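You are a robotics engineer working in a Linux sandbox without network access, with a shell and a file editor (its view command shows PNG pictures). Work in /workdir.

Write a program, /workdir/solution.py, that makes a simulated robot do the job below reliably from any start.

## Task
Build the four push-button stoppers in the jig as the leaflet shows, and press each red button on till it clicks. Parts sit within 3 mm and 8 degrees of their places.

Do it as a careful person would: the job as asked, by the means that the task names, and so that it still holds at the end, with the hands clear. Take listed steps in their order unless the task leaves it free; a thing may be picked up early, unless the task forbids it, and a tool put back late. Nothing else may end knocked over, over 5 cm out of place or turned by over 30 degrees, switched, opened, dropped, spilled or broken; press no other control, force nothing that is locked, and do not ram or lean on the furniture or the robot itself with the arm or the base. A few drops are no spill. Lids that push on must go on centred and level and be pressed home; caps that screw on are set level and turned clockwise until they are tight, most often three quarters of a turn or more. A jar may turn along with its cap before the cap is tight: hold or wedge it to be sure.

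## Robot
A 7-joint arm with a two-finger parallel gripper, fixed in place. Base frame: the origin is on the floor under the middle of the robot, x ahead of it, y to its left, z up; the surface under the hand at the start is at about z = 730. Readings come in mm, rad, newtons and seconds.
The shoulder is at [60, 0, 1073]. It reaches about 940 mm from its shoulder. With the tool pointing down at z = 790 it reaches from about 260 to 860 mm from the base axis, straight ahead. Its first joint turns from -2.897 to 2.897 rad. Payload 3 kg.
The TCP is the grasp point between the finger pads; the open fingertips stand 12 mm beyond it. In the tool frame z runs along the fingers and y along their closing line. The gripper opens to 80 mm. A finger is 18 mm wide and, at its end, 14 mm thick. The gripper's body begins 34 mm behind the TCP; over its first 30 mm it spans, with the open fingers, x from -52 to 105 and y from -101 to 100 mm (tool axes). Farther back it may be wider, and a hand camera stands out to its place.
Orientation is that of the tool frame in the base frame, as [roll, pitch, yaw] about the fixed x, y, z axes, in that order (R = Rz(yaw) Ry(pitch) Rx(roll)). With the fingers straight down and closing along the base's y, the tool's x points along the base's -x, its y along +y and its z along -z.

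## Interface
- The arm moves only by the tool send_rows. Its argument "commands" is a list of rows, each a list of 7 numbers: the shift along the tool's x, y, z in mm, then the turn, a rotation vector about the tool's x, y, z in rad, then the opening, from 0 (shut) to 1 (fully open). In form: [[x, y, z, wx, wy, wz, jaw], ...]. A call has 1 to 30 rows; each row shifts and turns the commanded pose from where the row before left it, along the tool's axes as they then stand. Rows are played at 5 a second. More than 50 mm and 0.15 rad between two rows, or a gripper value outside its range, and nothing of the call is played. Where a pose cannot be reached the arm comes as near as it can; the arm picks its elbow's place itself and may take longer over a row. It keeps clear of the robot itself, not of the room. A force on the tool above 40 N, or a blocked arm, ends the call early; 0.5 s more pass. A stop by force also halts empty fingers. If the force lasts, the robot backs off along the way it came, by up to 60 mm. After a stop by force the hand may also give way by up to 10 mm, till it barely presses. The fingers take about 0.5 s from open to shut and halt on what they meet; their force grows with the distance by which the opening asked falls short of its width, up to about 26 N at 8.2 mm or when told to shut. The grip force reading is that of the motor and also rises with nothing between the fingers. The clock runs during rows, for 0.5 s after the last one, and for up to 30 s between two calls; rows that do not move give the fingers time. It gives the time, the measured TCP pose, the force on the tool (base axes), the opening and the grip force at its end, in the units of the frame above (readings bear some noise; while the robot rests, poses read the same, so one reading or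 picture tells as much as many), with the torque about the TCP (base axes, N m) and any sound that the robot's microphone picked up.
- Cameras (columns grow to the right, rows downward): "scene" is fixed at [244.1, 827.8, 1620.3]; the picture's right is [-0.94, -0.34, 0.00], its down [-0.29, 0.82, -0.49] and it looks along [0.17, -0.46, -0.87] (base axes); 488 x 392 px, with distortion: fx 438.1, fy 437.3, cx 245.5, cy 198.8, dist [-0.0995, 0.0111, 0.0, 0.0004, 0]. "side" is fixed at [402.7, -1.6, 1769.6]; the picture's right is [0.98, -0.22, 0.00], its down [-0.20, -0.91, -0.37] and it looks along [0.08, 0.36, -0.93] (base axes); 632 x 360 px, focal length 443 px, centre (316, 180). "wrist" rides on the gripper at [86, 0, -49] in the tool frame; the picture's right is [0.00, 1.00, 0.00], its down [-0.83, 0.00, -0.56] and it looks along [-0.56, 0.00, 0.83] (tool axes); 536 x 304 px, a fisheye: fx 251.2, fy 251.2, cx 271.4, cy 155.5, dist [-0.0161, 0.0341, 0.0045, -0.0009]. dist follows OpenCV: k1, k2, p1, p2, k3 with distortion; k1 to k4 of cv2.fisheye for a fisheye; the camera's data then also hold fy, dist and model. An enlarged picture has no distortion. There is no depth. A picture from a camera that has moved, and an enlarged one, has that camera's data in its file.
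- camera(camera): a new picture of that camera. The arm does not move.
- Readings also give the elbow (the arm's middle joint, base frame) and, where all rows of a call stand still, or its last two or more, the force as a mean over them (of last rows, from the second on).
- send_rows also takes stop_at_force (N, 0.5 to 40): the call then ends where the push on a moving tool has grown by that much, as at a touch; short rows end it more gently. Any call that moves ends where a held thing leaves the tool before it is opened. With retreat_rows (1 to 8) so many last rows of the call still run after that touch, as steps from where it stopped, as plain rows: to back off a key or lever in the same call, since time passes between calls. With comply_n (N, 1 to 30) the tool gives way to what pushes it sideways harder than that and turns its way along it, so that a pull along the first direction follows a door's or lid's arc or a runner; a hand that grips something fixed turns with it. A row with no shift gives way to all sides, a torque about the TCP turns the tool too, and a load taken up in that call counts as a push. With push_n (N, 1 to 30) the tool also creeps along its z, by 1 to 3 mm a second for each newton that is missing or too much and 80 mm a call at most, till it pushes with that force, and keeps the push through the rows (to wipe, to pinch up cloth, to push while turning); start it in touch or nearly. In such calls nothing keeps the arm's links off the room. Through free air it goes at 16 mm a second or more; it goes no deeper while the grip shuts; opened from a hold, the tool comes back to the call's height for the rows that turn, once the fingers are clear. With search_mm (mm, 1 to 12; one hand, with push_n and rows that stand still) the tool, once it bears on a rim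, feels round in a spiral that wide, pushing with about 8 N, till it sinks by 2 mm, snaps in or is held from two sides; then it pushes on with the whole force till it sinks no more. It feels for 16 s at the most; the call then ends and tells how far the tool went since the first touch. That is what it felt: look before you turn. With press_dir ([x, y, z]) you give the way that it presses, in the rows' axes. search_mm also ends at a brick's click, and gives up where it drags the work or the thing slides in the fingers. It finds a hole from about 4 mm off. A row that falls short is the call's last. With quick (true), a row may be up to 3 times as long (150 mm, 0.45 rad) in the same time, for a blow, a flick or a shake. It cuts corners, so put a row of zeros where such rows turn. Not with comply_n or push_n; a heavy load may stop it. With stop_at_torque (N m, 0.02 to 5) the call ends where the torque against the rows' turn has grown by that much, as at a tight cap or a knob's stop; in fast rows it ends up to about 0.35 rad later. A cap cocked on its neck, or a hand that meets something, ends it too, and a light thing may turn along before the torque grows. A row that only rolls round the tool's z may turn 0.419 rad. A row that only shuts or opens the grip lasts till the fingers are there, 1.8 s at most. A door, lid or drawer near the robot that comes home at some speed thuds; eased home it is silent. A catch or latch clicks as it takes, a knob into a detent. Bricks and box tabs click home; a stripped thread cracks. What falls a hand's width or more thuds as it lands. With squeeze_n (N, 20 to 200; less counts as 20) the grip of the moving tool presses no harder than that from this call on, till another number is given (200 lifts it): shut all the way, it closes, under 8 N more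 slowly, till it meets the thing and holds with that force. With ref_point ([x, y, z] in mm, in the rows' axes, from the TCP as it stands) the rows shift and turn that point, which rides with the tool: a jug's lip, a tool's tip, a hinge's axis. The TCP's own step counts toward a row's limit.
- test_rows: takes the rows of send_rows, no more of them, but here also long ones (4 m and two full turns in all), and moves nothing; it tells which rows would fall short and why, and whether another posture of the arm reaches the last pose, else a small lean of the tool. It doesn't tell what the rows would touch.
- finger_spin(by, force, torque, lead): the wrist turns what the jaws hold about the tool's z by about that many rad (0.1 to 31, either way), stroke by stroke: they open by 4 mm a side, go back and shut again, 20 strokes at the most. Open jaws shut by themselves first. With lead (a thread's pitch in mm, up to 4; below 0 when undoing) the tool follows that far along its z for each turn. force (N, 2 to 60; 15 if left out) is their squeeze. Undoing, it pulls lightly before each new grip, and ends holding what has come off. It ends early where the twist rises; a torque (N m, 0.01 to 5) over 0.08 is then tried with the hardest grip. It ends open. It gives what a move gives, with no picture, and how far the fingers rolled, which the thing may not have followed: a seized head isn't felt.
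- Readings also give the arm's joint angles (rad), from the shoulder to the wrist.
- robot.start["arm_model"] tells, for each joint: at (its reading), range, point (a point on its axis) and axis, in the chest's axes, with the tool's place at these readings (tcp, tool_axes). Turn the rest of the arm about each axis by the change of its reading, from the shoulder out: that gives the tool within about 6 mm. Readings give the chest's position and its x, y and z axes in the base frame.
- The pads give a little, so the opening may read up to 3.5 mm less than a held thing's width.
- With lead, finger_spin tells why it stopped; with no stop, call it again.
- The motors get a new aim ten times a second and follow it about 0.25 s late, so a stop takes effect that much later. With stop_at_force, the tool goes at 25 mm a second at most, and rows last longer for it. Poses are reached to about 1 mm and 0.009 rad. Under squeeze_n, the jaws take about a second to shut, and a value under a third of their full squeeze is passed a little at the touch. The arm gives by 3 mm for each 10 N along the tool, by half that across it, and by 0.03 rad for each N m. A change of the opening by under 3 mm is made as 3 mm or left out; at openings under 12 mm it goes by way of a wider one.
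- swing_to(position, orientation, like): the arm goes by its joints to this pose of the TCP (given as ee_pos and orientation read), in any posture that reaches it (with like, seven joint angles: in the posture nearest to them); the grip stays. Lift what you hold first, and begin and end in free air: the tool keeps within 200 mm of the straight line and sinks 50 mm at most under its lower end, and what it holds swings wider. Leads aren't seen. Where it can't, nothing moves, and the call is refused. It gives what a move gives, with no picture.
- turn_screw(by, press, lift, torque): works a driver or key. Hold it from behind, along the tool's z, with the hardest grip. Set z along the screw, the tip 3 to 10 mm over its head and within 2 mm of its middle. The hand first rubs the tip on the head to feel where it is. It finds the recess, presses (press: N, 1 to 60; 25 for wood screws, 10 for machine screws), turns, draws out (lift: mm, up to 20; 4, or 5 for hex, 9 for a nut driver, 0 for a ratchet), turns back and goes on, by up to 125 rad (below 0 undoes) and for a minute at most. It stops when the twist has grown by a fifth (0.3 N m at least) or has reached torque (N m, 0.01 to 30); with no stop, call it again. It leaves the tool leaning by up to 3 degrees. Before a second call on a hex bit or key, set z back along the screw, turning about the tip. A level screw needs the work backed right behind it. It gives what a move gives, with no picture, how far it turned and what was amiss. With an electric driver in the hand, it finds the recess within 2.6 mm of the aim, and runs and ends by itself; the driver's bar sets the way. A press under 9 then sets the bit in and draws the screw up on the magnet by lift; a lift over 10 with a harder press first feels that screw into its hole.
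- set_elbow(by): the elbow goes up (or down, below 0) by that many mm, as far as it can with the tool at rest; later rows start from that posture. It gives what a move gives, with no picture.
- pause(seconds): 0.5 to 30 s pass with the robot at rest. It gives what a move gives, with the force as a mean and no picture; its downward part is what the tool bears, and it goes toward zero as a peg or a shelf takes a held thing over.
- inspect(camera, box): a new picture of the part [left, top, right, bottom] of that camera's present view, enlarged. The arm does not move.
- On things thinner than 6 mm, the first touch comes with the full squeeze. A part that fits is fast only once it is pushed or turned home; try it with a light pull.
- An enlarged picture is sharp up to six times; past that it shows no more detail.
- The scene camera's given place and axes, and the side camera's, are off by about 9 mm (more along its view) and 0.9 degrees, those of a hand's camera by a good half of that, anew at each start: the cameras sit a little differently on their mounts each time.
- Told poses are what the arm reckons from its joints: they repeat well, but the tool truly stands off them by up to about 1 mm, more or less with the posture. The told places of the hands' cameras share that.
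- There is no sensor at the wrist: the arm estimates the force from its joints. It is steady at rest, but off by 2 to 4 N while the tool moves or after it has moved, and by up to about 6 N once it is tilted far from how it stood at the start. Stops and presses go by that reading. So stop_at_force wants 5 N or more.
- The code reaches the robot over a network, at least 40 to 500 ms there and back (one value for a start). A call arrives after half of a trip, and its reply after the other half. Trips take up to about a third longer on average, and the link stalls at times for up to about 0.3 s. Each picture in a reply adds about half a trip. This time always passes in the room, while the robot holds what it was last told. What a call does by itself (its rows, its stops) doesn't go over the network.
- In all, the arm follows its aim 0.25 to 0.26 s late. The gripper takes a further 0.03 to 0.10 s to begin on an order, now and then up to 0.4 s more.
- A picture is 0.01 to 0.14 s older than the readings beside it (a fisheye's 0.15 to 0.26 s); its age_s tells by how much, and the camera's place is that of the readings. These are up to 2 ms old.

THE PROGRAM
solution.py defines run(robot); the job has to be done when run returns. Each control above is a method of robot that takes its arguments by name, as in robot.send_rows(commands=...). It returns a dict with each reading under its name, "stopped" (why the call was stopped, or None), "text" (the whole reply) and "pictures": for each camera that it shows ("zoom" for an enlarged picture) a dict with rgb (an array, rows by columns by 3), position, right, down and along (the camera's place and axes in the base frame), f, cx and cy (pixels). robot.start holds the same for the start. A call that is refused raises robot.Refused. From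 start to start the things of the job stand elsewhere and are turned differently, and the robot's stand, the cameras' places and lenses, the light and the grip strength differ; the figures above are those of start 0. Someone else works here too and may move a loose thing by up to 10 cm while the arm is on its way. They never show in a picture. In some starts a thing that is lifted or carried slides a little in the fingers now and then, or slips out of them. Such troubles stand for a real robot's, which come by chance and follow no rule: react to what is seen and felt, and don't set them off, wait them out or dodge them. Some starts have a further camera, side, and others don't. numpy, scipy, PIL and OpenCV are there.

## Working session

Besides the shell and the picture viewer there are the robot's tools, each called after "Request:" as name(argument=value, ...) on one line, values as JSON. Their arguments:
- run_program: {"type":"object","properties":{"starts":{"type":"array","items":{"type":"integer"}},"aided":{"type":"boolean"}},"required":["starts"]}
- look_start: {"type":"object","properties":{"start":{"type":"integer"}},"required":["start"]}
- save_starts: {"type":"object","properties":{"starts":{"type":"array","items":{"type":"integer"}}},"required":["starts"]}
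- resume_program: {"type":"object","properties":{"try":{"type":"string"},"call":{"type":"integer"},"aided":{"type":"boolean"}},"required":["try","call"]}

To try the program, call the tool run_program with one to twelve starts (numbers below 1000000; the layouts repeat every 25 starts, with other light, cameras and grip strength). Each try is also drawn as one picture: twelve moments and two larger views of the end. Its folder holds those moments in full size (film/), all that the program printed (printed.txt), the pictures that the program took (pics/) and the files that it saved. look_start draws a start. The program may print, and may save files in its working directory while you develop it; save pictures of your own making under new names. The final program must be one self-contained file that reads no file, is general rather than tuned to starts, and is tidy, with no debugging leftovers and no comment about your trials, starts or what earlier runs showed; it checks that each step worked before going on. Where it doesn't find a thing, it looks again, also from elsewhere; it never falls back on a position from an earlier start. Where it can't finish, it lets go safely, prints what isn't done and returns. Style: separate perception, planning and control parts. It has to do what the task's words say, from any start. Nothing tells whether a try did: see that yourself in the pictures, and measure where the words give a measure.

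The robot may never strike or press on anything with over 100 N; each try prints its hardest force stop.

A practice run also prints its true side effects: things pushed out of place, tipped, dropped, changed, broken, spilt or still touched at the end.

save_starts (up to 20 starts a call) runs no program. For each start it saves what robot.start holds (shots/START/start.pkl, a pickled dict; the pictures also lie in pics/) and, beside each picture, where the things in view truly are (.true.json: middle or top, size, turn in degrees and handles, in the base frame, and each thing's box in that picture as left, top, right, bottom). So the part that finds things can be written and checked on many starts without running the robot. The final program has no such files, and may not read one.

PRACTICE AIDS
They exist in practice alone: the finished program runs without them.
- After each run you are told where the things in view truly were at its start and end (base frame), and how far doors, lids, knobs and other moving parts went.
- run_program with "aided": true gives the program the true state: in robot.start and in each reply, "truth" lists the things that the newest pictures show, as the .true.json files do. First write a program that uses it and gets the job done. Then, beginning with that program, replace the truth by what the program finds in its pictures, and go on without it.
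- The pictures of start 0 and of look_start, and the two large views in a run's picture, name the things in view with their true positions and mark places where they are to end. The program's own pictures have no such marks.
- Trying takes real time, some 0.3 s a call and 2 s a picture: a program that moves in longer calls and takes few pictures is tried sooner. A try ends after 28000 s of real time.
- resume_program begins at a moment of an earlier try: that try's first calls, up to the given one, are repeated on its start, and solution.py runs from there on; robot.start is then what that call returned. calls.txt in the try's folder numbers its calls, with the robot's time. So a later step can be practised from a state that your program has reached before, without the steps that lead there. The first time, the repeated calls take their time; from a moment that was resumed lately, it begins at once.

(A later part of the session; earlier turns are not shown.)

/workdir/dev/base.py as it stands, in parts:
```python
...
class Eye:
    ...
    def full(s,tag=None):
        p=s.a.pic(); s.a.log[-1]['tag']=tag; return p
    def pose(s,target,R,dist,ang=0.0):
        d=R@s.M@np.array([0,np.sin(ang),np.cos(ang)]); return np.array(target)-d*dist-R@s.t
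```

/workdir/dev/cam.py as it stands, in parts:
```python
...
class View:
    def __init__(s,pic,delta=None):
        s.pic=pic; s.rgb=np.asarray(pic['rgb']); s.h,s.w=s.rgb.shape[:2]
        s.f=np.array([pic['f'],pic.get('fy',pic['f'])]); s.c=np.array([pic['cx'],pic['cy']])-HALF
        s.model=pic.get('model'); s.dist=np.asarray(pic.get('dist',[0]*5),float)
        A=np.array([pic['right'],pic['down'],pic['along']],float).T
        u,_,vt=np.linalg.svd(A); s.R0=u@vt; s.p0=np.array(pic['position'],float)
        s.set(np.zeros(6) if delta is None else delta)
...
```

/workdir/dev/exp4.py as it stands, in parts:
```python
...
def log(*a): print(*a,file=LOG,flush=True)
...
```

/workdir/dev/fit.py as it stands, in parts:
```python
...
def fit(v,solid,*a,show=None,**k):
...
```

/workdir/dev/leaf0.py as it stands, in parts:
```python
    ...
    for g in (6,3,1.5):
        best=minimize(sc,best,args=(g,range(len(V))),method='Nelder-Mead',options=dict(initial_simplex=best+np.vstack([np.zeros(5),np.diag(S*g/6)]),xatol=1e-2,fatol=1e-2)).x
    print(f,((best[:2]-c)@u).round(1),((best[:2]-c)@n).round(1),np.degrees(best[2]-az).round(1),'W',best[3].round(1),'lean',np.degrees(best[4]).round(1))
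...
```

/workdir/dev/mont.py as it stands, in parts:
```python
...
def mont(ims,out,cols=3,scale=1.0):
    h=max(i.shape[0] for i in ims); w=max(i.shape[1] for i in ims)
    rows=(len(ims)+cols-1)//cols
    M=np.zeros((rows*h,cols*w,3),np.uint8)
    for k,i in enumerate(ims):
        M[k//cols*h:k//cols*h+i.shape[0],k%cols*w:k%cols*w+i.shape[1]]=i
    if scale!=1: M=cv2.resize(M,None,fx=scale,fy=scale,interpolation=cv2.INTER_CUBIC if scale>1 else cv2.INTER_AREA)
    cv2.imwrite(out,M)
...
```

View /tmp/a.png

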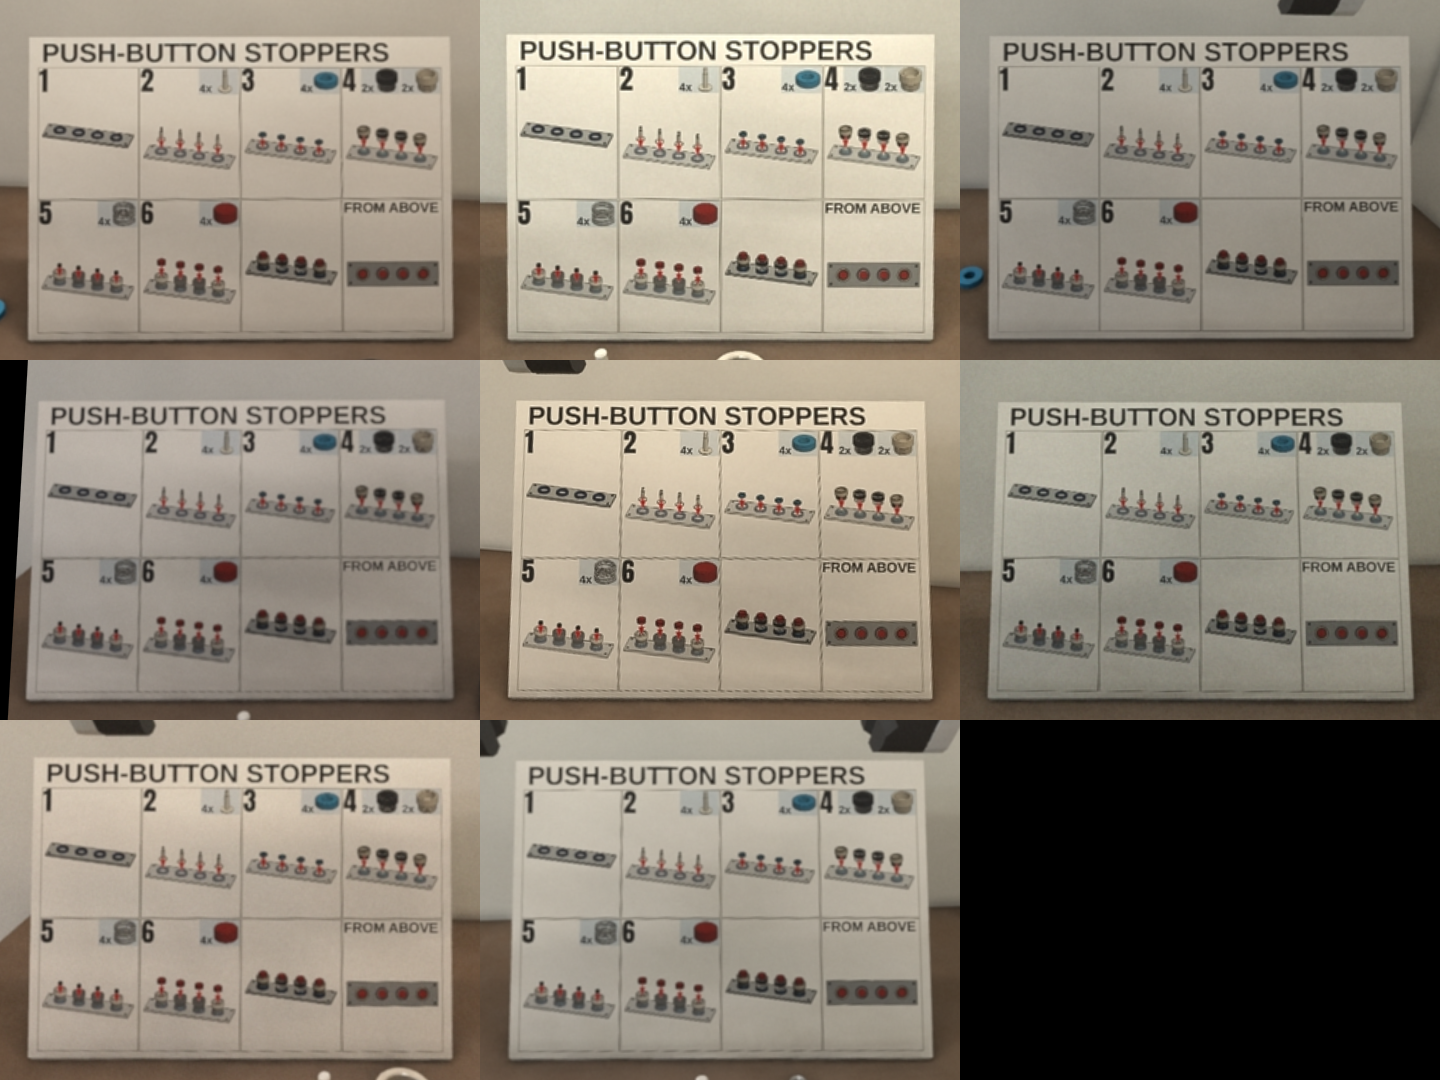

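```bash
mkdir -p /workdir/src && cd /workdir && cat > src/a_model.py <<'E'
"""Builds the four push-button stoppers in the jig, step by step as the leaflet shows.

Lengths are in mm, angles in rad and forces in N. Places are in the base frame.
"""
from dataclasses import dataclass, field, replace

import cv2
import numpy as np
from scipy.ndimage import map_coordinates
from scipy.optimize import least_squares, minimize
from scipy.spatial.transform import Rotation

# ======================================================================================
# The things of the job
# ======================================================================================

X, Y, UP = np.eye(3)
TABLE_HEIGHT = 730.0
WORK_AREA = (-455.0, 455.0, -243.0, 330.0)    # left, right, near, far, from the jig's middle
PLATE_LENGTH, PLATE_WIDTH, PLATE_HEIGHT = 340.0, 92.0, 10.0
NEST_PITCH = 75.0
CARD_WIDTH, CARD_LENGTH, CARD_LEAN = 425.0, 305.0, np.radians(30)


def unit(vector):
    return vector / (np.linalg.norm(vector, axis=-1, keepdims=True) + 1e-12)


def heading(angle):
    """Level unit vectors at these azimuths."""
    return np.stack([np.cos(angle), np.sin(angle), np.zeros_like(angle)], -1)


def azimuth(vector):
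    return float(np.arctan2(vector[1], vector[0]))


def turn(rotation_vector):
    return Rotation.from_rotvec(rotation_vector).as_matrix()


def level_distance(a, b):
    return float(np.linalg.norm(a[:2] - b[:2]))


def lattice(*axes):
    """All combinations of the given coordinates, as rows."""
    return np.stack(np.meshgrid(*axes, indexing="ij"), -1).reshape(-1, len(axes)).astype(float)


class Turned:
    """A solid of revolution about z, given by its (r, z) outline."""

    def __init__(self, outline, crisp_from=0.0):
        self.outline = np.array(outline, float)
        self.radius, self.height = self.outline.max(0)
        self.crisp_from = crisp_from          # edges under this height are not matched
        self.variants = [self]
        section = np.zeros((int(self.height * 10) + 2, int(self.radius * 10) + 2), np.uint8)
        cv2.fillPoly(section, [np.round(self.outline * 160).astype(np.int32)], 1, shift=4)
        self.section = cv2.erode(section, np.ones((3, 3), np.uint8)) > 0

    def contains(self, points):
        rows, columns = self.section.shape
        r = np.round(np.hypot(points[..., 0], points[..., 1]) * 10).astype(int)
        z = np.round(points[..., 2] * 10).astype(int)
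        within = (z > 0) & (z < rows) & (r < columns)
        return within & self.section[np.clip(z, 0, rows - 1), np.minimum(r, columns - 1)]

    def edges(self, eye, step):
        """Points and tangents of the rims and outlines that are seen from eye."""
        points, tangents = [], []
        eye_radius = np.hypot(eye[0], eye[1])
        for (r, z), (next_r, next_z) in zip(self.outline, np.roll(self.outline, -1, 0)):
            if r <= 0 or z < self.crisp_from:
                continue
            angles = np.linspace(0, 2 * np.pi, max(12, int(2 * np.pi * r / step)), endpoint=False)
            points.append(r * heading(angles) + z * UP)
            tangents.append(heading(angles + np.pi / 2))
            if next_r == r and next_z - z > 2.5 and eye_radius > r:
                wall = np.outer(np.arange(z + step, next_z - step / 2, step), UP)
                for side in (-1, 1):
                    points.append(wall + r * heading(azimuth(eye) + side * np.arccos(r / eye_radius)))
                    tangents.append(np.tile(UP, (len(wall), 1)))
        points, tangents = np.vstack(points), np.vstack(tangents)
        rays = points[:, None] + unit(eye - points)[:, None] * 0.25 * 1.12 ** np.arange(50)[:, None]
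        seen = ~self.contains(rays).any(1)
        return points[seen], tangents[seen]

    def skin(self):
        """Points that cover the outside."""
        rim = heading(np.linspace(0, 2 * np.pi, 16, endpoint=False))
        rings = []
        for z in np.linspace(1.5, self.height - 1.5, int(self.height / 10) + 2):
            r = np.flatnonzero(self.section[int(z * 10)]).max() / 10 + 0.2
            rings += [r * rim + (z - 1.5) * UP, r * rim + (z + 1.5) * UP]
        return np.vstack(rings)


class Coil(Turned):
    """The spring: a sleeve as a solid, a helix of wire to the eye."""

    TURNS, WIRE = 5, 0.72

    def __init__(self, phase=None):
        super().__init__([(6.3, 0), (7.9, 0), (7.9, 13.6), (6.3, 13.6)])
        self.phase = phase
        if phase is None:
            self.variants = [Coil(p) for p in np.arange(8) * np.pi / 4]

    def edges(self, eye, step):
        turns = np.arange(0, self.TURNS, step / 40) - self.TURNS / 2
        rise = np.interp(abs(turns), [0, .25, .75, 1.25, 1.75, 2.25, 2.5], [0, .8, 2.35, 3.8, 5.15, 5.8, 6.0])
        wire = 7.1 * heading(2 * np.pi * turns + self.phase) + np.outer(6.8 + np.sign(turns) * rise, UP)
        tangents, sight = unit(np.gradient(wire, axis=0)), unit(eye - wire)
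        across = self.WIRE * unit(np.cross(tangents, sight))
        points, tangents, sight = np.vstack([wire + across, wire - across]), np.tile(tangents, (2, 1)), np.tile(sight, (2, 1))
        gaps = wire[None] - points[:, None]
        ahead = (gaps * sight[:, None]).sum(-1)
        covered = (ahead > 1.5) & ((gaps ** 2).sum(-1) - ahead ** 2 < self.WIRE ** 2)
        seen = ~covered.any(1)
        return points[seen], tangents[seen]


STEM_OUTLINE = [(0, 0), (15.4, 0), (16, 0.6), (16, 4), (5.8, 4), (5.8, 42.2), (5.2, 43), (4.8, 43),
                (4.8, 54.6), (3.4, 56), (0, 56)]
STEM_TIP = Turned(STEM_OUTLINE, crisp_from=41)
NEST_RING = Turned([(16.6, 0), (24, 0), (24, 8.3), (23.3, 9), (18.2, 9), (16.6, 7.4)])
BODY_SHAPE = Turned([(6.3, 0), (19, 0), (20.5, 2), (20.5, 19), (24, 19), (25, 20), (25, 37), (24, 38),
                     (18.9, 38), (17.7, 36.8), (17.7, 22), (6.3, 22)], crisp_from=20)


@dataclass(frozen=True, eq=False)
class Kind:
    name: str
    shape: Turned
    width: float          # across the place where it is held
    grip: float           # height of the TCP over its foot while it is held
    squeeze: float
    seat: float           # height of its foot over the plate when it is home
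    let_go: float         # the same where the fingers open; from there it slides home
    face: tuple           # height, inner and outer radius of the face that shows from above
    tint: tuple           # weights of log red, green and blue that set it off from the table
    contrast: float       # the least that it stands out by


STEM = Kind("stem", Turned(STEM_OUTLINE), 11.6, 38, 200, 0, 1, (4, 7, 14.5), (0, 0, 1), 0.25)
SEAL = Kind("seal", Turned([(7.4, 0), (14.2, 0), (15, 0.8), (15, 8.2), (14.2, 9), (7.4, 9), (6.4, 8), (6.4, 1)]),
            30, 13.7, 20, 4, 17, (9, 8, 13.5), (-1, 0, 1), 0.5)
CREAM_BODY = Kind("cream body", BODY_SHAPE, 50, 30, 200, 13, 14.5, (38, 19.5, 23.5), (0, 0, 1), 0.2)
BLACK_BODY = Kind("black body", BODY_SHAPE, 50, 30, 200, 13, 14.5, (38, 12, 23.5), (-1, 0, 0), 0.35)
SPRING = Kind("spring", Coil(), 15.8, 14.5, 20, 35, 50, (7, 0, 9), (0, 0, 0), 0.02)
BUTTON = Kind("button", Turned([(0, 0), (15.6, 0), (17, 1.4), (17, 15.5), (15.4, 17), (0, 17)]),
              34, 17.5, 200, 50, 50, (17, 0, 14), (1, -0.5, -0.5), 0.2)
KINDS = (CREAM_BODY, BLACK_BODY, STEM, SEAL, BUTTON, SPRING)


@dataclass(eq=False)
class Part:
    """A part at a pose: foot is the middle of its underside, the last of its axes points up it."""
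    kind: Kind
    foot: np.ndarray
    axes: np.ndarray = field(default_factory=lambda: np.eye(3))
    score: float = 0.0

    @property
    def middle(self):
        return self.foot + self.axes[:, 2] * self.kind.shape.height / 2

    def skin(self):
        return self.foot + self.kind.shape.skin() @ self.axes.T

    def contains(self, points):
        return self.kind.shape.contains((points - self.foot) @ self.axes)


@dataclass(eq=False)
class Nest:
    name: str
    floor: np.ndarray
    axis: np.ndarray                              # where the next part is to be centred
    parts: list = field(default_factory=list)

    def contains(self, points):
        inside = NEST_RING.contains(points - self.floor)
        for part in self.parts:
            inside |= part.contains(points)
        return inside

    def skin(self):
        return np.vstack([self.floor + NEST_RING.skin()] + [part.skin() for part in self.parts])


class Jig:
    """The plate with its four nests. It gives the frame (right, away, up) of the table."""

    def __init__(self, origin, facing):
        self.origin, self.facing = np.array(origin, float), facing
        self.axes = np.stack([heading(facing - np.pi / 2), heading(facing), UP], 1)
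        self.table = self.origin[2]
        floors = [self.place([(i - 1.5) * NEST_PITCH, 0, PLATE_HEIGHT]) for i in range(4)]
        self.nests = [Nest(name, floor, floor.copy()) for name, floor in zip("ABCD", floors)]

    def place(self, local):
        return self.origin + np.asarray(local, float) @ self.axes.T

    def local(self, points):
        return (points - self.origin) @ self.axes

    def plate(self):
        return self.place(lattice(np.linspace(-0.5, 0.5, 35) * PLATE_LENGTH,
                                  np.linspace(-0.5, 0.5, 10) * PLATE_WIDTH, [PLATE_HEIGHT]))


@dataclass
class Card:
    """The leaflet, a card that leans back on a prop; foot is the middle of its lower edge."""
    foot: np.ndarray
    facing: float
    lean: float = CARD_LEAN

    def place(self, right, up):
        slope = heading(self.facing) * np.sin(self.lean) + UP * np.cos(self.lean)
        return self.foot + np.multiply.outer(right, heading(self.facing - np.pi / 2)) + np.multiply.outer(up, slope)

    def skin(self):
        right, up = lattice(np.linspace(-0.5, 0.5, 36) * CARD_WIDTH, np.linspace(0, CARD_LENGTH, 26)).T
        front = self.place(right, up)
        ends = front[abs(right) > 0.49 * CARD_WIDTH]
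        behind = [ends + heading(self.facing) * depth for depth in np.arange(15, 230, 15)]
        behind = [p[(p - self.foot) @ heading(self.facing) < 230] for p in behind]
        return np.vstack([front] + behind)


@dataclass
class Scene:
    """What is known of the table."""
    jig: Jig
    card: Card
    loose: list = field(default_factory=list)


@dataclass
class Pose:
    """A pose of the tool whose closing line is level.

    The hand camera looks towards the azimuth yaw; lean swings the fingers that way.
    """
    at: np.ndarray
    yaw: float
    lean: float = 0.0

    @property
    def axes(self):
        return turn(self.yaw * UP) @ turn(-self.lean * Y) @ np.diag([-1.0, 1.0, -1.0])

    def moved(self, shift):
        return replace(self, at=self.at + shift)

    def at_height(self, z):
        return self.moved((z - self.at[2]) * UP)

    def towards(self, other, share):
        return Pose(self.at + share * (other.at - self.at), self.yaw + share * (other.yaw - self.yaw),
                    self.lean + share * (other.lean - self.lean))

    def steps_to(self, other, step, angle):
        swing = np.hypot(other.yaw - self.yaw, other.lean - self.lean)
        count = int(np.ceil(max(np.linalg.norm(other.at - self.at) / step, swing / angle, 1e-6)))
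        return [self.towards(other, (i + 1) / count) for i in range(count)]


def finger_boxes(opening):
    """Lower and upper corners of the fingers' pads and shanks in the tool frame."""
    half = opening / 2
    return np.array([[(-9, half, -9), (9, half + 14, 12)], [(-9, -half - 14, -9), (9, -half, 12)],
                     [(-11, half, -34), (11, half + 27, -9)], [(-11, -half - 27, -34), (11, -half, -9)]], float)


HAND_BOXES = np.array([[(-32, -102, -110), (32, 102, -34)],        # palm
                       [(66, -22, -110), (108, 22, -35)],          # camera
                       [(-55, -25, -110), (66, 25, -43)],          # its bracket
                       [(-60, -60, -280), (60, 60, -100)]], float)  # wrist


def box_corners(box):
    return lattice(*box.T)


@dataclass
class Fingers:
    """The fingers as something that hides part of a picture."""
    pose: Pose
    opening: float

    def contains(self, points):
        local = ((points - self.pose.at) @ self.pose.axes)[..., None, :]
        boxes = finger_boxes(self.opening)
        return ((local > boxes[:, 0] - [1.5, 0, 0]) & (local < boxes[:, 1] + [1.5, 0, 1])).all(-1).any(-1)

    def hulls(self):
        return [self.pose.at + box_corners(box + [[-2], [2]]) @ self.pose.axes.T for box in finger_boxes(self.opening)]


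E
cat > src/b_perception.py <<'E'
# ======================================================================================
# Perception
# ======================================================================================

SLIDE = np.eye(6)[:2]         # twists (shift, turn) of a part that stays upright at its height
GOOD_FIT = 0.4                # share of a shape's edges that have to be found in the picture


class View:
    """A picture with its camera; correction is the mount's error (shift, turn) in the camera's axes."""

    def __init__(self, picture, correction=np.zeros(6)):
        self.rgb = np.asarray(picture["rgb"])
        self.size = np.array(self.rgb.shape[1::-1])
        self.focal = np.array([picture["f"], picture.get("fy", picture["f"])])
        self.centre = np.array([picture["cx"], picture["cy"]]) - 0.5
        self.model, self.dist = picture.get("model"), picture.get("dist")
        left, _, right = np.linalg.svd(np.array([picture["right"], picture["down"], picture["along"]], float).T)
        self.told = np.array(picture["position"], float), left @ right
        self.log = np.log(self.rgb.astype(np.float32) + 20)
        self.slopes = {}
        self.correct(correction)

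    def correct(self, correction):
        position, axes = self.told
        self.eye, self.axes = position + axes @ correction[:3], axes @ turn(correction[3:])
        return self

    def project(self, points):
        local = (np.asarray(points, float) - self.eye) @ self.axes
        if self.model == "fisheye":
            off_axis = np.linalg.norm(local[..., :2], axis=-1, keepdims=True)
            angle = np.minimum(np.arctan2(off_axis, local[..., 2:]), 1.5)
            flat = unit(local[..., :2]) * angle * np.polyval([*self.dist[3::-1], 1], angle ** 2)
        else:
            flat = local[..., :2] / np.maximum(local[..., 2:], 1.0)
            if self.model is not None:
                square = np.minimum((flat ** 2).sum(-1, keepdims=True), 1.2)
                flat = flat * np.polyval([self.dist[4], self.dist[1], self.dist[0], 1], square)
        return flat * self.focal + self.centre

    def shows(self, pixels, margin=3):
        return ((pixels >= margin) & (pixels <= self.size - 1 - margin)).all(-1)

    def scale(self, point):
        """Pixels to a millimetre at a point."""
        return self.focal[0] / max((point - self.eye) @ self.axes[:, 2], 20.0)

    def edge_strength(self, pixels, normals, blur):
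        blur = 1.4 ** max(0, round(np.log(blur) / np.log(1.4)))
        if blur not in self.slopes:
            smooth = cv2.GaussianBlur(self.log, (0, 0), blur) * (blur / 8)
            self.slopes[blur] = cv2.Sobel(smooth, -1, 1, 0), cv2.Sobel(smooth, -1, 0, 1)
        across, down = (read(slope, pixels) for slope in self.slopes[blur])
        return np.linalg.norm(across * normals[..., :1] + down * normals[..., 1:], axis=-1)

    def normals(self, points, tangents):
        pixels = self.project(points)
        along = unit(self.project(points + 0.1 * tangents) - pixels)
        return pixels, np.stack([along[:, 1], -along[:, 0]], -1)

    def paint(self, mask, points, value, grow=0):
        hull = cv2.convexHull(np.clip(self.project(points), -2e4, 2e4).astype(np.int32))
        cv2.fillConvexPoly(mask, hull, value)
        if grow:
            cv2.polylines(mask, [hull], True, value, int(2 * grow) + 1)


def read(image, pixels):
    """The image's values at a two-dimensional array of pixels."""
    pixels = pixels.astype(np.float32)
    return cv2.remap(image, pixels[..., 0], pixels[..., 1], cv2.INTER_LINEAR)


def annulus(inner, outer, cell):
    span = np.arange(-int(outer / cell), int(outer / cell) + 1) * cell
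    radius = np.hypot(*np.meshgrid(span, span))
    mask = ((radius >= inner) & (radius <= outer)).astype(np.float32)
    return mask / mask.sum()


def peaks(response, least, spacing, count):
    """Indices of the highest local maxima."""
    found = np.argwhere((response == cv2.dilate(response, np.ones((spacing, spacing)))) & (response > least))
    return [tuple(index) for index in found[np.argsort(-response[tuple(found.T)])][:count]]


def blueness(rgb):
    rgb = rgb.astype(np.float32)
    return np.clip((rgb[..., 2] - rgb[..., :2].mean(-1)) / (rgb.mean(-1) + 25), 0, 0.6)


def find_jig(view, table):
    """The row of four blue nests, roughly, or None."""
    cell = 3.0
    xs, ys = np.arange(-300, 1100, cell), np.arange(-1000, 1000, cell)
    ground = lattice(xs, ys, [table + PLATE_HEIGHT + 2]).reshape(len(xs), len(ys), 3)
    blue = read(blueness(view.rgb), view.project(ground))
    response = cv2.filter2D(blue, -1, annulus(16, 25, cell)) - (
        cv2.filter2D(blue, -1, annulus(0, 11, cell)) + cv2.filter2D(blue, -1, annulus(29, 33, cell))) / 2
    rings = np.array(peaks(response, 0.03, 9, 14), float)
    rows = []
    for i, first in enumerate(rings):
        for last in rings[:i]:
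            if abs(np.linalg.norm(last - first) * cell - 3 * NEST_PITCH) < 25:
                strength = map_coordinates(response, np.linspace(first, last, 4).T, order=1)
                rows.append((strength.mean() + strength.min(), strength.min(), first, last))
    if not rows:
        return None
    _, weakest, first, last = max(rows, key=lambda row: row[0])
    if weakest < 0.01:
        return None
    origin = np.array([*((first + last) / 2 * cell + [xs[0], ys[0]]), table])
    facing = azimuth(last - first) + np.pi / 2
    return Jig(origin, azimuth(heading(facing) * np.sign(heading(facing) @ origin)))


def nest_edges(jig, eye):
    """Points where the nests stand against the bright plate, and the directions off the blue."""
    points, outward = [], []
    arc = np.linspace(-1.2, 1.2, 24)
    for nest in jig.nests:
        near = azimuth(eye - nest.floor)
        for radius, z, angles, sign in ((24, 8.3, near + np.pi + arc, 1), (24, 0, near + arc, 1),
                                        (16.6, 7.4, near + 0.6 * arc, -1), (16.6, 0, near + np.pi + 0.6 * arc, -1)):
            points.append(nest.floor + radius * heading(angles) + z * UP)
            outward.append(sign * heading(angles))
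    return np.vstack(points), np.vstack(outward)


def calibrate(views, jig):
    """The hand camera's mounting error and the exact jig, from views of the empty nests.

    Also gives the median distance, in pixels, of the edges from where they should be.
    """
    def unpack(state):
        return state[:6], Jig(jig.origin + state[6:9], jig.facing + state[9])

    rim = np.vstack([nest.floor + 21 * heading(np.linspace(0, 2 * np.pi, 24)) + 4 * UP for nest in jig.nests])
    shifts = lattice(np.arange(-36, 37), np.arange(-36, 37))[:, None]
    seen = []
    for view in views:
        blue = cv2.GaussianBlur(np.minimum(blueness(view.rgb), 0.3), (0, 0), 3)
        tried = view.project(rim) + shifts
        seen.append(tried[read(blue, tried).mean(1).argmax()])

    def coarse_misfit(state):
        errors = [(view.correct(state[:6]).project(rim + state[6:9]) - pixels).ravel() for view, pixels in zip(views, seen)]
        return np.concatenate(errors + [state[:3] * 0.3, state[3:6] * 200, state[8:9]])

    state = np.append(least_squares(coarse_misfit, np.zeros(9)).x, 0.0)
    brightness = [cv2.GaussianBlur(view.rgb[..., :2].sum(-1, dtype=np.float32), (0, 0), 0.7) for view in views]
    for reach in (8, 5, 3, 2, 2):
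        correction, found = unpack(state)
        matches = []
        for view, image in zip(views, brightness):
            points, outward = nest_edges(found, view.correct(correction).eye)
            pixels, normals = view.normals(points, np.cross(UP, outward))
            normals *= np.sign(((view.project(points + 0.1 * outward) - pixels) * normals).sum(1))[:, None]
            offsets = np.arange(-reach - 0.5, reach + 0.51, 0.25)
            lines = pixels[:, None] + normals[:, None] * offsets[:, None]
            profile = map_coordinates(image, lines[..., ::-1].transpose(2, 0, 1), order=3)
            rise = profile[:, 4:] - profile[:, :-4]
            best = rise.argmax(1)
            usable = (best > 0) & (best < rise.shape[1] - 1) & (rise.max(1) > 15) & view.shows(pixels, 10)
            matches.append((pixels + normals * offsets[2:-2][best][:, None], normals, usable))

        def misfit(state):
            correction, trial = unpack(state)
            errors = [((view.correct(correction).project(nest_edges(trial, view.eye)[0]) - pixels) * normals).sum(1)[usable]
                      for view, (pixels, normals, usable) in zip(views, matches)]
            return np.concatenate(errors + [np.full(20, trial.table - jig.table)])

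        result = least_squares(misfit, state, loss="soft_l1", f_scale=0.5, x_scale=[1] * 3 + [0.003] * 3 + [1] * 3 + [0.01])
        state = result.x
    return (*unpack(state), float(np.median(abs(result.fun))) if len(result.fun) > 600 else np.inf)


def find_card(views, jig):
    """The leaflet, by its foot and lower sides against the dark table, or None."""
    images = [cv2.GaussianBlur(view.log[..., 2], (0, 0), 0.8) for view in views]
    along, up = np.linspace(-0.48, 0.48, 50) * CARD_WIDTH, np.linspace(5, 110, 15)

    def card_at(state):
        return Card(jig.place([state[0], state[1], 0]), jig.facing + state[2])

    def misfit(state, gap):
        card, steps = card_at(state), []
        inner, outer = (np.vstack([card.place(along, np.full(50, 1 + inset))]
                                  + [card.place(np.full(15, side * (CARD_WIDTH / 2 - inset)), up) for side in (-1, 1)])
                        for inset in (gap, -gap))
        for view, image in zip(views, images):
            pixels = view.project(np.stack([inner, outer]))
            values = read(image, pixels)
            steps.append(np.clip(values[0] - values[1], -0.2, 0.5) * view.shows(pixels).all(0))
        return -np.mean(steps)

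    guesses = lattice(np.arange(-200, 201, 16), np.arange(90, 300, 8), np.radians(np.arange(-15, 16, 3)))
    state = min(guesses, key=lambda guess: misfit(guess, 7))
    for gap in (5, 2.5):
        simplex = state + np.vstack([np.zeros(3), np.diag([1, 1, 0.004]) * gap])
        result = minimize(misfit, state, args=(gap,), method="Nelder-Mead", options={"initial_simplex": simplex})
        state = result.x
    return card_at(state) if result.fun < -0.2 else None


def read_body_order(view, card):
    """The bodies of nests A to D in the leaflet's step 4, each drawn over a red arrow, or None."""
    cell = 0.5
    right, up = np.meshgrid(np.arange(100, 205, cell), np.arange(235, 165, -cell))
    panel = read(view.log, view.project(card.place(right, up)))
    panel = panel - np.percentile(panel.reshape(-1, 3), 75, axis=0)
    red = panel[..., 0] - panel[..., 1:].mean(-1)
    count, _, boxes, middles = cv2.connectedComponentsWithStats((red > max(0.25, 0.5 * red.max())).astype(np.uint8))
    arrows = sorted(range(1, count), key=lambda i: -boxes[i, cv2.CC_STAT_AREA])[:4]
    arrows.sort(key=lambda i: middles[i, 0])
    if len(arrows) < 4 or np.ptp(np.diff(middles[arrows, 0])) * cell > 4:
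        return None
    shades = []
    for i in arrows:
        column, top = int(middles[i, 0]), boxes[i, cv2.CC_STAT_TOP]
        shades.append(np.mean(panel[max(0, top - 18):max(1, top - 4), max(0, column - 8):column + 9, 1]))
    ranked = np.sort(shades)
    if not ranked[2] - ranked[1] > 0.2:
        return None
    return [BLACK_BODY if shade <= ranked[1] else CREAM_BODY for shade in shades]


def visible_edges(view, shape, part, step, covers):
    """A shape's edges at a part's pose that the view shows, from its foot in the base's axes."""
    points, tangents = shape.edges((view.eye - part.foot) @ part.axes, step)
    points, tangents = points @ part.axes.T, tangents @ part.axes.T
    seen = view.shows(view.project(points + part.foot))
    if covers:
        rays = (points + part.foot)[:, None] + unit(view.eye - points - part.foot)[:, None] * np.arange(1, 110, 1.5)[:, None]
        for cover in covers:
            seen &= ~cover.contains(rays).any(1)
    return points[seen], tangents[seen]


def search_shape(view, shape, part, reach, covers):
    """The part, shifted level by up to reach to where the shape meets most edges."""
    points, tangents = visible_edges(view, shape, part, 1.5, covers)
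    if len(points) < 12:
        return replace(part, score=0.0)
    foot, (_, normals) = part.foot, view.normals(points + part.foot, tangents)
    for cell in (reach / 8, reach / 32):
        shifts = lattice(np.arange(-8, 9) * cell, np.arange(-8, 9) * cell, [0])[:, None]
        strength = view.edge_strength(view.project(points + foot + shifts), normals[None], cell * view.scale(foot) * 0.6)
        scores = (strength / (strength + 0.04)).mean(1)
        foot = foot + shifts[scores.argmax(), 0]
    return replace(part, foot=foot, score=scores.max())


def refine_shape(view, shape, part, twists, covers):
    """The part, moved along the twists till the shape lies on the picture's edges."""
    points, tangents = visible_edges(view, shape, part, 0.7, covers)
    if len(points) < 25:
        return replace(part, score=0.0)
    middle, axes = part.middle, part.axes
    points, tangents = (points + part.foot - middle) @ axes, tangents @ axes
    index = np.arange(len(points))
    for spread in (4, 3, 2, 2, 1.5, 1.5):
        arms = points @ axes.T
        pixels, normals = view.normals(middle + arms, tangents @ axes.T)
        offsets = np.arange(-2 * spread, 2 * spread + 0.1, 0.25)
        strength = view.edge_strength(pixels[:, None] + normals[:, None] * offsets[:, None], normals[:, None], 1)
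        inner, offsets = strength[:, 1:-1], offsets[1:-1]
        ridge = inner * ((inner >= strength[:, :-2]) & (inner > strength[:, 2:]))
        trust = ridge / (ridge + 0.03)
        best = (trust * np.exp(-0.5 * (offsets / spread) ** 2)).argmax(1)
        errors = offsets[best]
        weights = trust[index, best] ** 2 / (1 + (2 * errors / spread) ** 2)
        slopes = np.stack([((view.project(middle + arms + 0.01 * (twist[:3] + np.cross(twist[3:], arms))) - pixels)
                            * normals).sum(1) * 100 for twist in twists], 1)
        step = np.linalg.solve(slopes.T @ (slopes * weights[:, None]) + np.eye(len(twists)), slopes.T @ (weights * errors)) @ twists
        middle, axes = middle + step[:3], turn(step[3:]) @ axes
    score = np.mean((abs(errors) < 1.5) & (ridge[index, best] > 0.015))
    return Part(part.kind, middle - axes[:, 2] * part.kind.shape.height / 2, axes, float(score))


def fit_part(view, part, reach, twists=SLIDE, covers=(), shape=None):
    """The part's pose in a view, from a guess; its score is the share of its edges that were found."""
    tries = [(search_shape(view, variant, part, reach, covers), variant) for variant in (shape or part.kind.shape).variants]
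    tries.sort(key=lambda found: -found[0].score)
    return max((refine_shape(view, variant, found, twists, covers) for found, variant in tries[:3]), key=lambda fit: fit.score)


def open_ground(view, scene, fingers):
    """Mask of the picture without the jig, the leaflet and the fingers."""
    mask = np.ones(view.rgb.shape[:2], np.uint8)
    things = [scene.jig.plate(), scene.card.skin()] + [nest.skin() for nest in scene.jig.nests] + fingers.hulls()
    for points in things:
        ahead = points[(points - view.eye) @ view.axes[:, 2] > 15]
        if len(ahead) > 2:
            view.paint(mask, ahead, 0, grow=2 * view.scale(scene.jig.origin))
    return mask


def roughness(view):
    """How much fine detail there is about each pixel."""
    grey = view.log.mean(-1)
    return np.minimum(abs(cv2.GaussianBlur(grey, (0, 0), 0.8) - cv2.GaussianBlur(grey, (0, 0), 3.0)), 0.2)


def likely_places(view, jig, kind, mask, area):
    """Feet of the places in an area where something stands out from the table as this kind does."""
    cell = 1.5
    height, inner, outer = kind.face
    rights, aways = np.arange(area[0] - 40, area[1] + 40, cell), np.arange(area[2] - 40, area[3] + 40, cell)
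    local = lattice(rights, aways, [height]).reshape(len(rights), len(aways), 3)
    pixels = view.project(jig.place(local))
    feature = roughness(view) if kind is SPRING else view.log @ np.float32(kind.tint)
    feature = cv2.GaussianBlur(feature, (0, 0), max(0.5, 0.5 * view.scale(jig.place(local.mean((0, 1))))))
    valid = read(mask.astype(np.float32), pixels)
    values = read(feature, pixels) * valid
    means, shares = [], []
    for kernel in (annulus(inner, outer, cell), annulus(kind.shape.radius + 5, kind.shape.radius + 11, cell)):
        shares.append(cv2.filter2D(valid, -1, kernel))
        means.append(cv2.filter2D(values, -1, kernel) / (shares[-1] + 1e-3))
    inside = ((local[..., :2] >= area[::2]) & (local[..., :2] <= area[1::2])).all(-1)
    response = (means[0] - (2 if kind is SPRING else 1) * means[1]) * ((shares[0] > 0.7) & (shares[1] > 0.35) & inside)
    return [jig.place(local[index] * [1, 1, 0]) for index in peaks(response, kind.contrast, 21, 6)]


def has_tint(view, part):
    """Whether the part's face has its kind's colour, set against the table in the picture."""
    height, inner, outer = part.kind.face
    rim = heading(np.linspace(0, 2 * np.pi, 36, endpoint=False))
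    face, around = (view.project(part.foot + rim * radius + height * UP)
                    for radius in ((inner + outer) / 2, part.kind.shape.radius + 7))
    face, around = (read(view.log, pixels[view.shows(pixels)][None])[0] for pixels in (face, around))
    excess = np.median(face, 0) - np.median(around, 0)
    colourful = abs(excess[2] - excess[0] - 0.2) > 0.55
    return excess @ part.kind.tint > part.kind.contrast and not (colourful and part.kind in (STEM, CREAM_BODY))


def spot_parts(view, scene, fingers, area):
    """The parts that stand upright in an area (left, right, near, far) of the table."""
    mask, parts = open_ground(view, scene, fingers), []
    for kind in KINDS:
        for foot in likely_places(view, scene.jig, kind, mask, area):
            part = fit_part(view, Part(kind, foot), 4 if kind is SPRING else 10, covers=[fingers])
            if part.score < GOOD_FIT or not (kind is SPRING or has_tint(view, part)):
                continue
            if not any(overlap(part, other) for other in parts):
                parts.append(part)
                view.paint(mask, part.skin(), 0, grow=2 * view.scale(part.foot))
    return parts


def overlap(part, other):
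    return level_distance(part.middle, other.middle) < 0.7 * (part.kind.shape.radius + other.kind.shape.radius)


E
cat > dev/t_perc.py <<'E'
import sys,pickle,glob,json,time
exec(open('src/a_model.py').read()+open('src/b_perception.py').read())
sys.path.insert(0,'dev'); from mont import mont
cal0=pickle.load(open('dev/cal0.pkl','rb'))
NAMES={'valve stem':STEM,'valve seal':SEAL,'cream stopper body':CREAM_BODY,'black stopper body':BLACK_BODY,'button spring':SPRING,'push button':BUTTON}
def pose_of(l):
    R=Rotation.from_euler('xyz',l['o']).as_matrix(); yaw=azimuth(R[:,1])-np.pi/2
    return Pose(np.array(l['ee']),yaw,np.arctan2(R[:,2]@heading(yaw),-R[2,2]))
try: cache=pickle.load(open('/tmp/cache.pkl','rb'))
except Exception: cache={}
for f in sorted(cal0):
    L=pickle.load(open(f,'rb')); s=f.split('start')[1].split('/')[0]
    t=time.time()
    if f not in cache:
        j0=find_jig(View(L[0]['pic']),730)
        d,jig,err=calibrate([View(l['pic']) for l in L if l['tag']=='cal'],j0); t1=time.time()
        card=find_card([View(l['pic'],d) for l in L if l['tag']=='leafz'],jig)
        print(f,'err',round(err,2),(d-cal0[f][0])[:3].round(2),np.degrees((d-cal0[f][0])[3:]).round(2),jig.origin.round(2),np.degrees(jig.facing).round(2),'card',jig.local(card.foot).round(1),np.degrees(card.facing-jig.facing).round(1),round(t1-t,1),round(time.time()-t1,1))
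        cache[f]=(d,jig.origin,jig.facing,card.foot,card.facing)
    d,o,fa,cf,cfa=cache[f]; jig=Jig(o,fa); card=Card(cf,cfa); scene=Scene(jig,card)
    print([ [k.name[:5] for k in (read_body_order(View(l['pic'],d),card) or [])] for l in L if l['tag']=='leafz'])
    T={}
    for tf in glob.glob(f'shots/{s}/pics/*.true.json'):
        for th in json.load(open(tf))['things']:
            if th['name'] in NAMES: T[tuple(th['centre'])]=NAMES[th['name']]
    hits={k:[] for k in T}; extra=[]; t=time.time()
    for l in L:
        if l['tag']!='surveyz': continue
        v=View(l['pic'],d)
        for p in spot_parts(v,scene,Fingers(pose_of(l),l['w']),WORK_AREA):
            m=[k for k in T if level_distance(np.array(k),p.foot)<5 and T[k] is p.kind]
            if m: hits[m[0]].append((round(p.score,2),round(level_distance(np.array(m[0]),p.foot),1)))
            else: extra.append((p.kind.name,jig.local(p.foot)[:2].round().tolist(),round(p.score,2)))
    print(s,'time',round(time.time()-t,1),'MISSED',[(T[k].name,jig.local(np.array(k)).round().tolist()) for k in T if not hits[k]],'\n  extra',[e for e in extra if e[0]!='button'],len([e for e in extra if e[0]=='button']),'\n  worst',{K.name:min([max(hits[k])[0] for k in T if T[k] is K and hits[k]] or [9]) for K in KINDS},max(h[1] for k in T for h in hits[k]))
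pickle.dump(cache,open('/tmp/cache.pkl','wb'))
E
python3 dev/t_perc.py
```

```text
runs/004_start0/log.pkl err 0.25 [0.03 0.22 0.2 ] [ 0.03 -0.    0.03] [481.23 364.72 729.74] 45.25 card [ 13.2 159.2   0. ] 4.1 1.1 1.7
[['cream', 'black', 'black', 'cream']]
0 time 12.8 MISSED [('seal', [-251.0, 180.0, 4.0])] 
  extra [('seal', [-254.0, 169.0], 0.57), ('seal', [-254.0, 169.0], 0.56), ('spring', [-361.0, -113.0], 0.42), ('spring', [381.0, 66.0], 0.58), ('spring', [242.0, -179.0], 0.5), ('black body', [141.0, 57.0], 0.42), ('stem', [137.0, -70.0], 0.54), ('spring', [387.0, 92.0], 0.6), ('spring', [384.0, 63.0], 0.6), ('stem', [262.0, -78.0], 0.41), ('spring', [230.0, 54.0], 0.42)] 10 
  worst {'cream body': 0.8, 'black body': 0.76, 'stem': 0.82, 'seal': 0.77, 'button': 9, 'spring': 0.72} 2.4
runs/004_start3/log.pkl err 0.25 [ 0.02  0.02 -0.6 ] [ 0. -0.  0.] [ 598.05 -233.2   730.03] 0.1 card [-10.9 186.4   0. ] 1.7 1.1 1.4
[['cream', 'black', 'black', 'cream']]
3 time 12.1 MISSED [('cream body', [297.0, 176.0, 19.0])] 
  extra [('spring', [64.0, 108.0], 0.81), ('spring', [-393.0, 99.0], 0.51), ('stem', [298.0, 174.0], 0.72), ('stem', [296.0, 174.0], 0.67), ('spring', [313.0, 170.0], 0.6), ('stem', [296.0, 174.0], 0.65), ('spring', [313.0, 168.0], 0.58), ('spring', [281.0, 165.0], 0.59)] 9 
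  worst {'cream body': 0.86, 'black body': 0.75, 'stem': 0.82, 'seal': 0.81, 'button': 9, 'spring': 0.77} 3.5
runs/005_start1/log.pkl err 0.25 [0.09 0.24 0.73] [ 0.04 -0.02  0.02] [410.49 364.66 730.02] 44.91 card [ 99.6 151.8   0. ] 0.2 1.5 2.1
[['cream', 'black', 'black', 'cream']]Traceback (most recent call last):
  File "/workdir/dev/t_perc.py", line 30, in <module>
    for p in spot_parts(v,scene,Fingers(pose_of(l),l['w']),WORK_AREA):
             ~~~~~~~~~~^^^^^^^^^^^^^^^^^^^^^^^^^^^^^^^^^^^^^^^^^^^^^^
  File "<string>", line 648, in spot_parts
  File "<string>", line 636, in has_tint
  File "<string>", line 636, in <genexpr>
  File "<string>", line 376, in read
cv2.error: OpenCV(4.12.0) /io/opencv/modules/imgproc/src/imgwarp.cpp:1703: error: (-215:Assertion failed) !_map1.empty() in function 'remap'
```

```bash
cd /workdir && python3 - <<'E'
s=open('src/b_perception.py').read()
i=s.index('def has_tint'); j=s.index('def overlap')
s=s[:i]+'''def has_tint(view, part):
    """Whether the part's face has its kind's colour, set against the table around it."""
    height, inner, outer = part.kind.face
    rim = heading(np.linspace(0, 2 * np.pi, 36, endpoint=False))
    rings = part.foot + height * UP + np.multiply.outer([(inner + outer) / 2, part.kind.shape.radius + 6], rim)
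    face, around = np.median(read(view.log, np.clip(view.project(rings), 0, view.size - 1)), axis=1)
    excess = face - around
    colourful = abs(excess[2] - excess[0] - 0.2) > 0.55
    return excess @ part.kind.tint > part.kind.contrast and not (colourful and part.kind in (STEM, CREAM_BODY))


def spot_parts(view, scene, fingers, area):
    """The parts that stand upright, and wholly in view, in an area (left, right, near, far) of the table."""
    mask, parts = open_ground(view, scene, fingers), []
    for kinds in (KINDS[:-1], KINDS[-1:]):          # the slight springs are sought in what is left
        fits = [fit_part(view, Part(kind, foot), 4 if kind is SPRING else 12, covers=[fingers])
                for kind in kinds for foot in likely_places(view, scene.jig, kind, mask, area)]
        for part in sorted(fits, key=lambda fit: -fit.score * fit.kind.shape.radius ** 0.5):
            pixels = view.project(part.skin())
            if part.score < SURE_FIT or not view.shows(pixels, 0).all() or read(mask, pixels[None]).mean() < 0.6:
                continue
            if (part.kind is SPRING or has_tint(view, part)) and not any(overlap(part, other) for other in parts):
                parts.append(part)
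                view.paint(mask, part.skin(), 0, grow=2 * view.scale(part.foot))
    return parts


'''+s[j:]
s=s.replace('''GOOD_FIT = 0.4                # share of a shape's edges that have to be found in the picture
''','''GOOD_FIT = 0.4                # share of its edges that confirms a part where it is expected
SURE_FIT = 0.55               # and that shows a part where none was known
''')
open('src/b_perception.py','w').write(s)
E
python3 dev/t_perc.py
```

```text
runs/004_start0/log.pkl err 0.25 [0.03 0.22 0.2 ] [ 0.03 -0.    0.03] [481.23 364.72 729.74] 45.25 card [ 13.2 159.2   0. ] 4.1 1.1 1.4
[['cream', 'black', 'black', 'cream']]
0 time 14.5 MISSED [('seal', [-251.0, 180.0, 4.0])] 
  extra [] 11 
  worst {'cream body': 0.77, 'black body': 0.76, 'stem': 0.82, 'seal': 0.77, 'button': 9, 'spring': 0.72} 2.4
runs/004_start3/log.pkl err 0.25 [ 0.02  0.02 -0.6 ] [ 0. -0.  0.] [ 598.05 -233.2   730.03] 0.1 card [-10.9 186.4   0. ] 1.7 1.1 1.9
[['cream', 'black', 'black', 'cream']]
3 time 13.2 MISSED [('cream body', [7.0, 114.0, 19.0]), ('stem', [-108.0, 117.0, 28.0]), ('stem', [-407.0, 102.0, 28.0]), ('cream body', [297.0, 176.0, 19.0])] 
  extra [('spring', [64.0, 108.0], 0.81), ('spring', [16.0, 93.0], 0.61)] 9 
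  worst {'cream body': 9, 'black body': 0.76, 'stem': 0.84, 'seal': 0.81, 'button': 9, 'spring': 0.77} 3.5
runs/005_start1/log.pkl err 0.25 [0.09 0.24 0.73] [ 0.04 -0.02  0.02] [410.49 364.66 730.02] 44.91 card [ 99.6 151.8   0. ] 0.2 1.0 1.5
[['cream', 'black', 'black', 'cream']]
1 time 11.3 MISSED [] 
  extra [] 7 
  worst {'cream body': 0.79, 'black body': 0.66, 'stem': 0.8, 'seal': 0.81, 'button': 9, 'spring': 0.84} 3.4
runs/005_start10/log.pkl err 0.5 [-0.07  0.17  0.84] [0.05 0.02 0.  ] [517.21 400.82 731.49] 45.25 card [-91.3 138.8   0. ] 7.1 1.2 1.4
[['cream', 'black', 'black', 'cream']]
10 time 8.9 MISSED [] 
  extra [] 6 
  worst {'cream body': 0.77, 'black body': 0.78, 'stem': 0.82, 'seal': 0.71, 'button': 9, 'spring': 0.71} 2.8
runs/005_start2/log.pkl err 0.25 [ 0.04  0.   -0.16] [ 0.   -0.01 -0.  ] [481.2  364.24 730.36] 44.9 card [-37.7 188.5   0. ] 9.3 1.2 1.8
[['cream', 'black', 'black', 'cream']]
2 time 10.3 MISSED [('black body', [150.0, -180.0, 19.0])] 
  extra [('spring', [241.0, -22.0], 0.73), ('spring', [241.0, -22.0], 0.74)] 4 
  worst {'cream body': 0.77, 'black body': 0.78, 'stem': 0.7, 'seal': 0.72, 'button': 0.9, 'spring': 0.8} 2.5
runs/005_start4/log.pkl err 0.25 [-0.02  0.29  1.3 ] [ 0.05  0.   -0.  ] [552.46 435.34 730.39] 44.87 card [ 36.7 186.8   0. ] -1.9 1.0 1.3
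[['cream', 'black', 'black', 'cream']]
4 time 8.1 MISSED [] 
  extra [] 5 
  worst {'cream body': 0.79, 'black body': 0.75, 'stem': 0.69, 'seal': 0.68, 'button': 9, 'spring': 0.75} 1.1
runs/005_start6/log.pkl err 0.25 [ 0.    0.13 -0.35] [0.02 0.   0.01] [515.63 329.17 729.94] 44.79 card [-87.8 160.2   0. ] 3.0 1.4 1.3
[['cream', 'black', 'black', 'cream']]
6 time 9.6 MISSED [('stem', [-338.0, -122.0, 28.0])] 
  extra [] 5 
  worst {'cream body': 0.75, 'black body': 0.76, 'stem': 0.85, 'seal': 0.72, 'button': 9, 'spring': 0.71} 4.5
runs/005_start8/log.pkl err 0.25 [-0.07  0.17  0.02] [ 0.02  0.01 -0.02] [480.91 293.22 729.87] 45.16 card [ 33.9 160.3   0. ] -2.9 1.4 2.4
[['cream', 'black', 'black', 'cream']]
8 time 10.0 MISSED [] 
  extra [] 6 
  worst {'cream body': 0.77, 'black body': 0.77, 'stem': 0.82, 'seal': 0.71, 'button': 9, 'spring': 0.8} 2.5
```

```bash
cd /workdir && cat > dev/t_dbg.py <<'E'
src=open('dev/t_perc.py').read(); exec(src[:src.index('for f in sorted(cal0)')])
ims=[]
for f,uv,kind in (('runs/004_start3/log.pkl',(7,114),CREAM_BODY),('runs/004_start3/log.pkl',(-108,117),STEM),('runs/004_start3/log.pkl',(-407,102),STEM),('runs/005_start2/log.pkl',(150,-180),BLACK_BODY),('runs/005_start6/log.pkl',(-338,-122),STEM),('runs/004_start0/log.pkl',(-251,180),SEAL)):
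    L=pickle.load(open(f,'rb')); d,o,fa,cf,cfa=cache[f]; jig=Jig(o,fa); scene=Scene(jig,Card(cf,cfa))
    for l in L:
        if l['tag']!='surveyz': continue
        v=View(l['pic'],d); p=Part(kind,jig.place([*uv,0])); fg=Fingers(pose_of(l),l['w'])
        if not v.shows(v.project(p.middle)): continue
        m=open_ground(v,scene,fg); c=[q for q in likely_places(v,jig,kind,m,WORK_AREA) if level_distance(q,p.foot)<25]
        r=fit_part(v,Part(kind,c[0]) if c else p,12,covers=[fg]); px=v.project(r.skin())
        print(f[5:15],kind.name,[jig.local(q).round() for q in c],jig.local(r.foot).round(),round(r.score,2),v.shows(px,0).all(),read(m,px[None]).mean().round(2),has_tint(v,r))
        im=(v.rgb[...,::-1]*(0.6+0.4*m[...,None])).astype(np.uint8); cv2.circle(im,tuple(v.project(p.middle).astype(int)),45,(0,255,0),1); ims.append(im)
mont(ims,'/tmp/a.png',4,0.7)
E
python3 dev/t_dbg.py
```

```text
004_start3 cream body [array([  6., 115.,   0.])] [  7. 116.   0.] 0.85 False 0.95 True
004_start3 cream body [array([  6., 115.,   0.])] [  7. 115.   0.] 0.84 False 0.95 True
004_start3 cream body [array([  6., 115.,   0.])] [  7. 115.   0.] 0.86 False 0.95 True
004_start3 cream body [array([  8., 113.,   0.])] [  7. 114.   0.] 0.82 False 0.95 True
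004_start3 stem [array([-108.,  119.,    0.])] [-108.  119.    0.] 0.76 False 0.55 True
004_start3 stem [array([-109.,  119.,    0.])] [-109.  118.    0.] 0.82 False 0.77 True
004_start3 stem [array([-406.,  102.,    0.])] [-408.  102.    0.] 0.83 False 0.96 True
005_start2 black body [array([ 142., -179.,    0.])] [ 150. -181.    0.] 0.75 False 0.9 True
005_start2 black body [array([ 168., -176.,    0.])] [ 166. -176.    0.] 0.47 False 0.85 True
005_start6 stem [array([-339., -123.,    0.])] [-339. -123.    0.] 0.52 True 1.0 True
```

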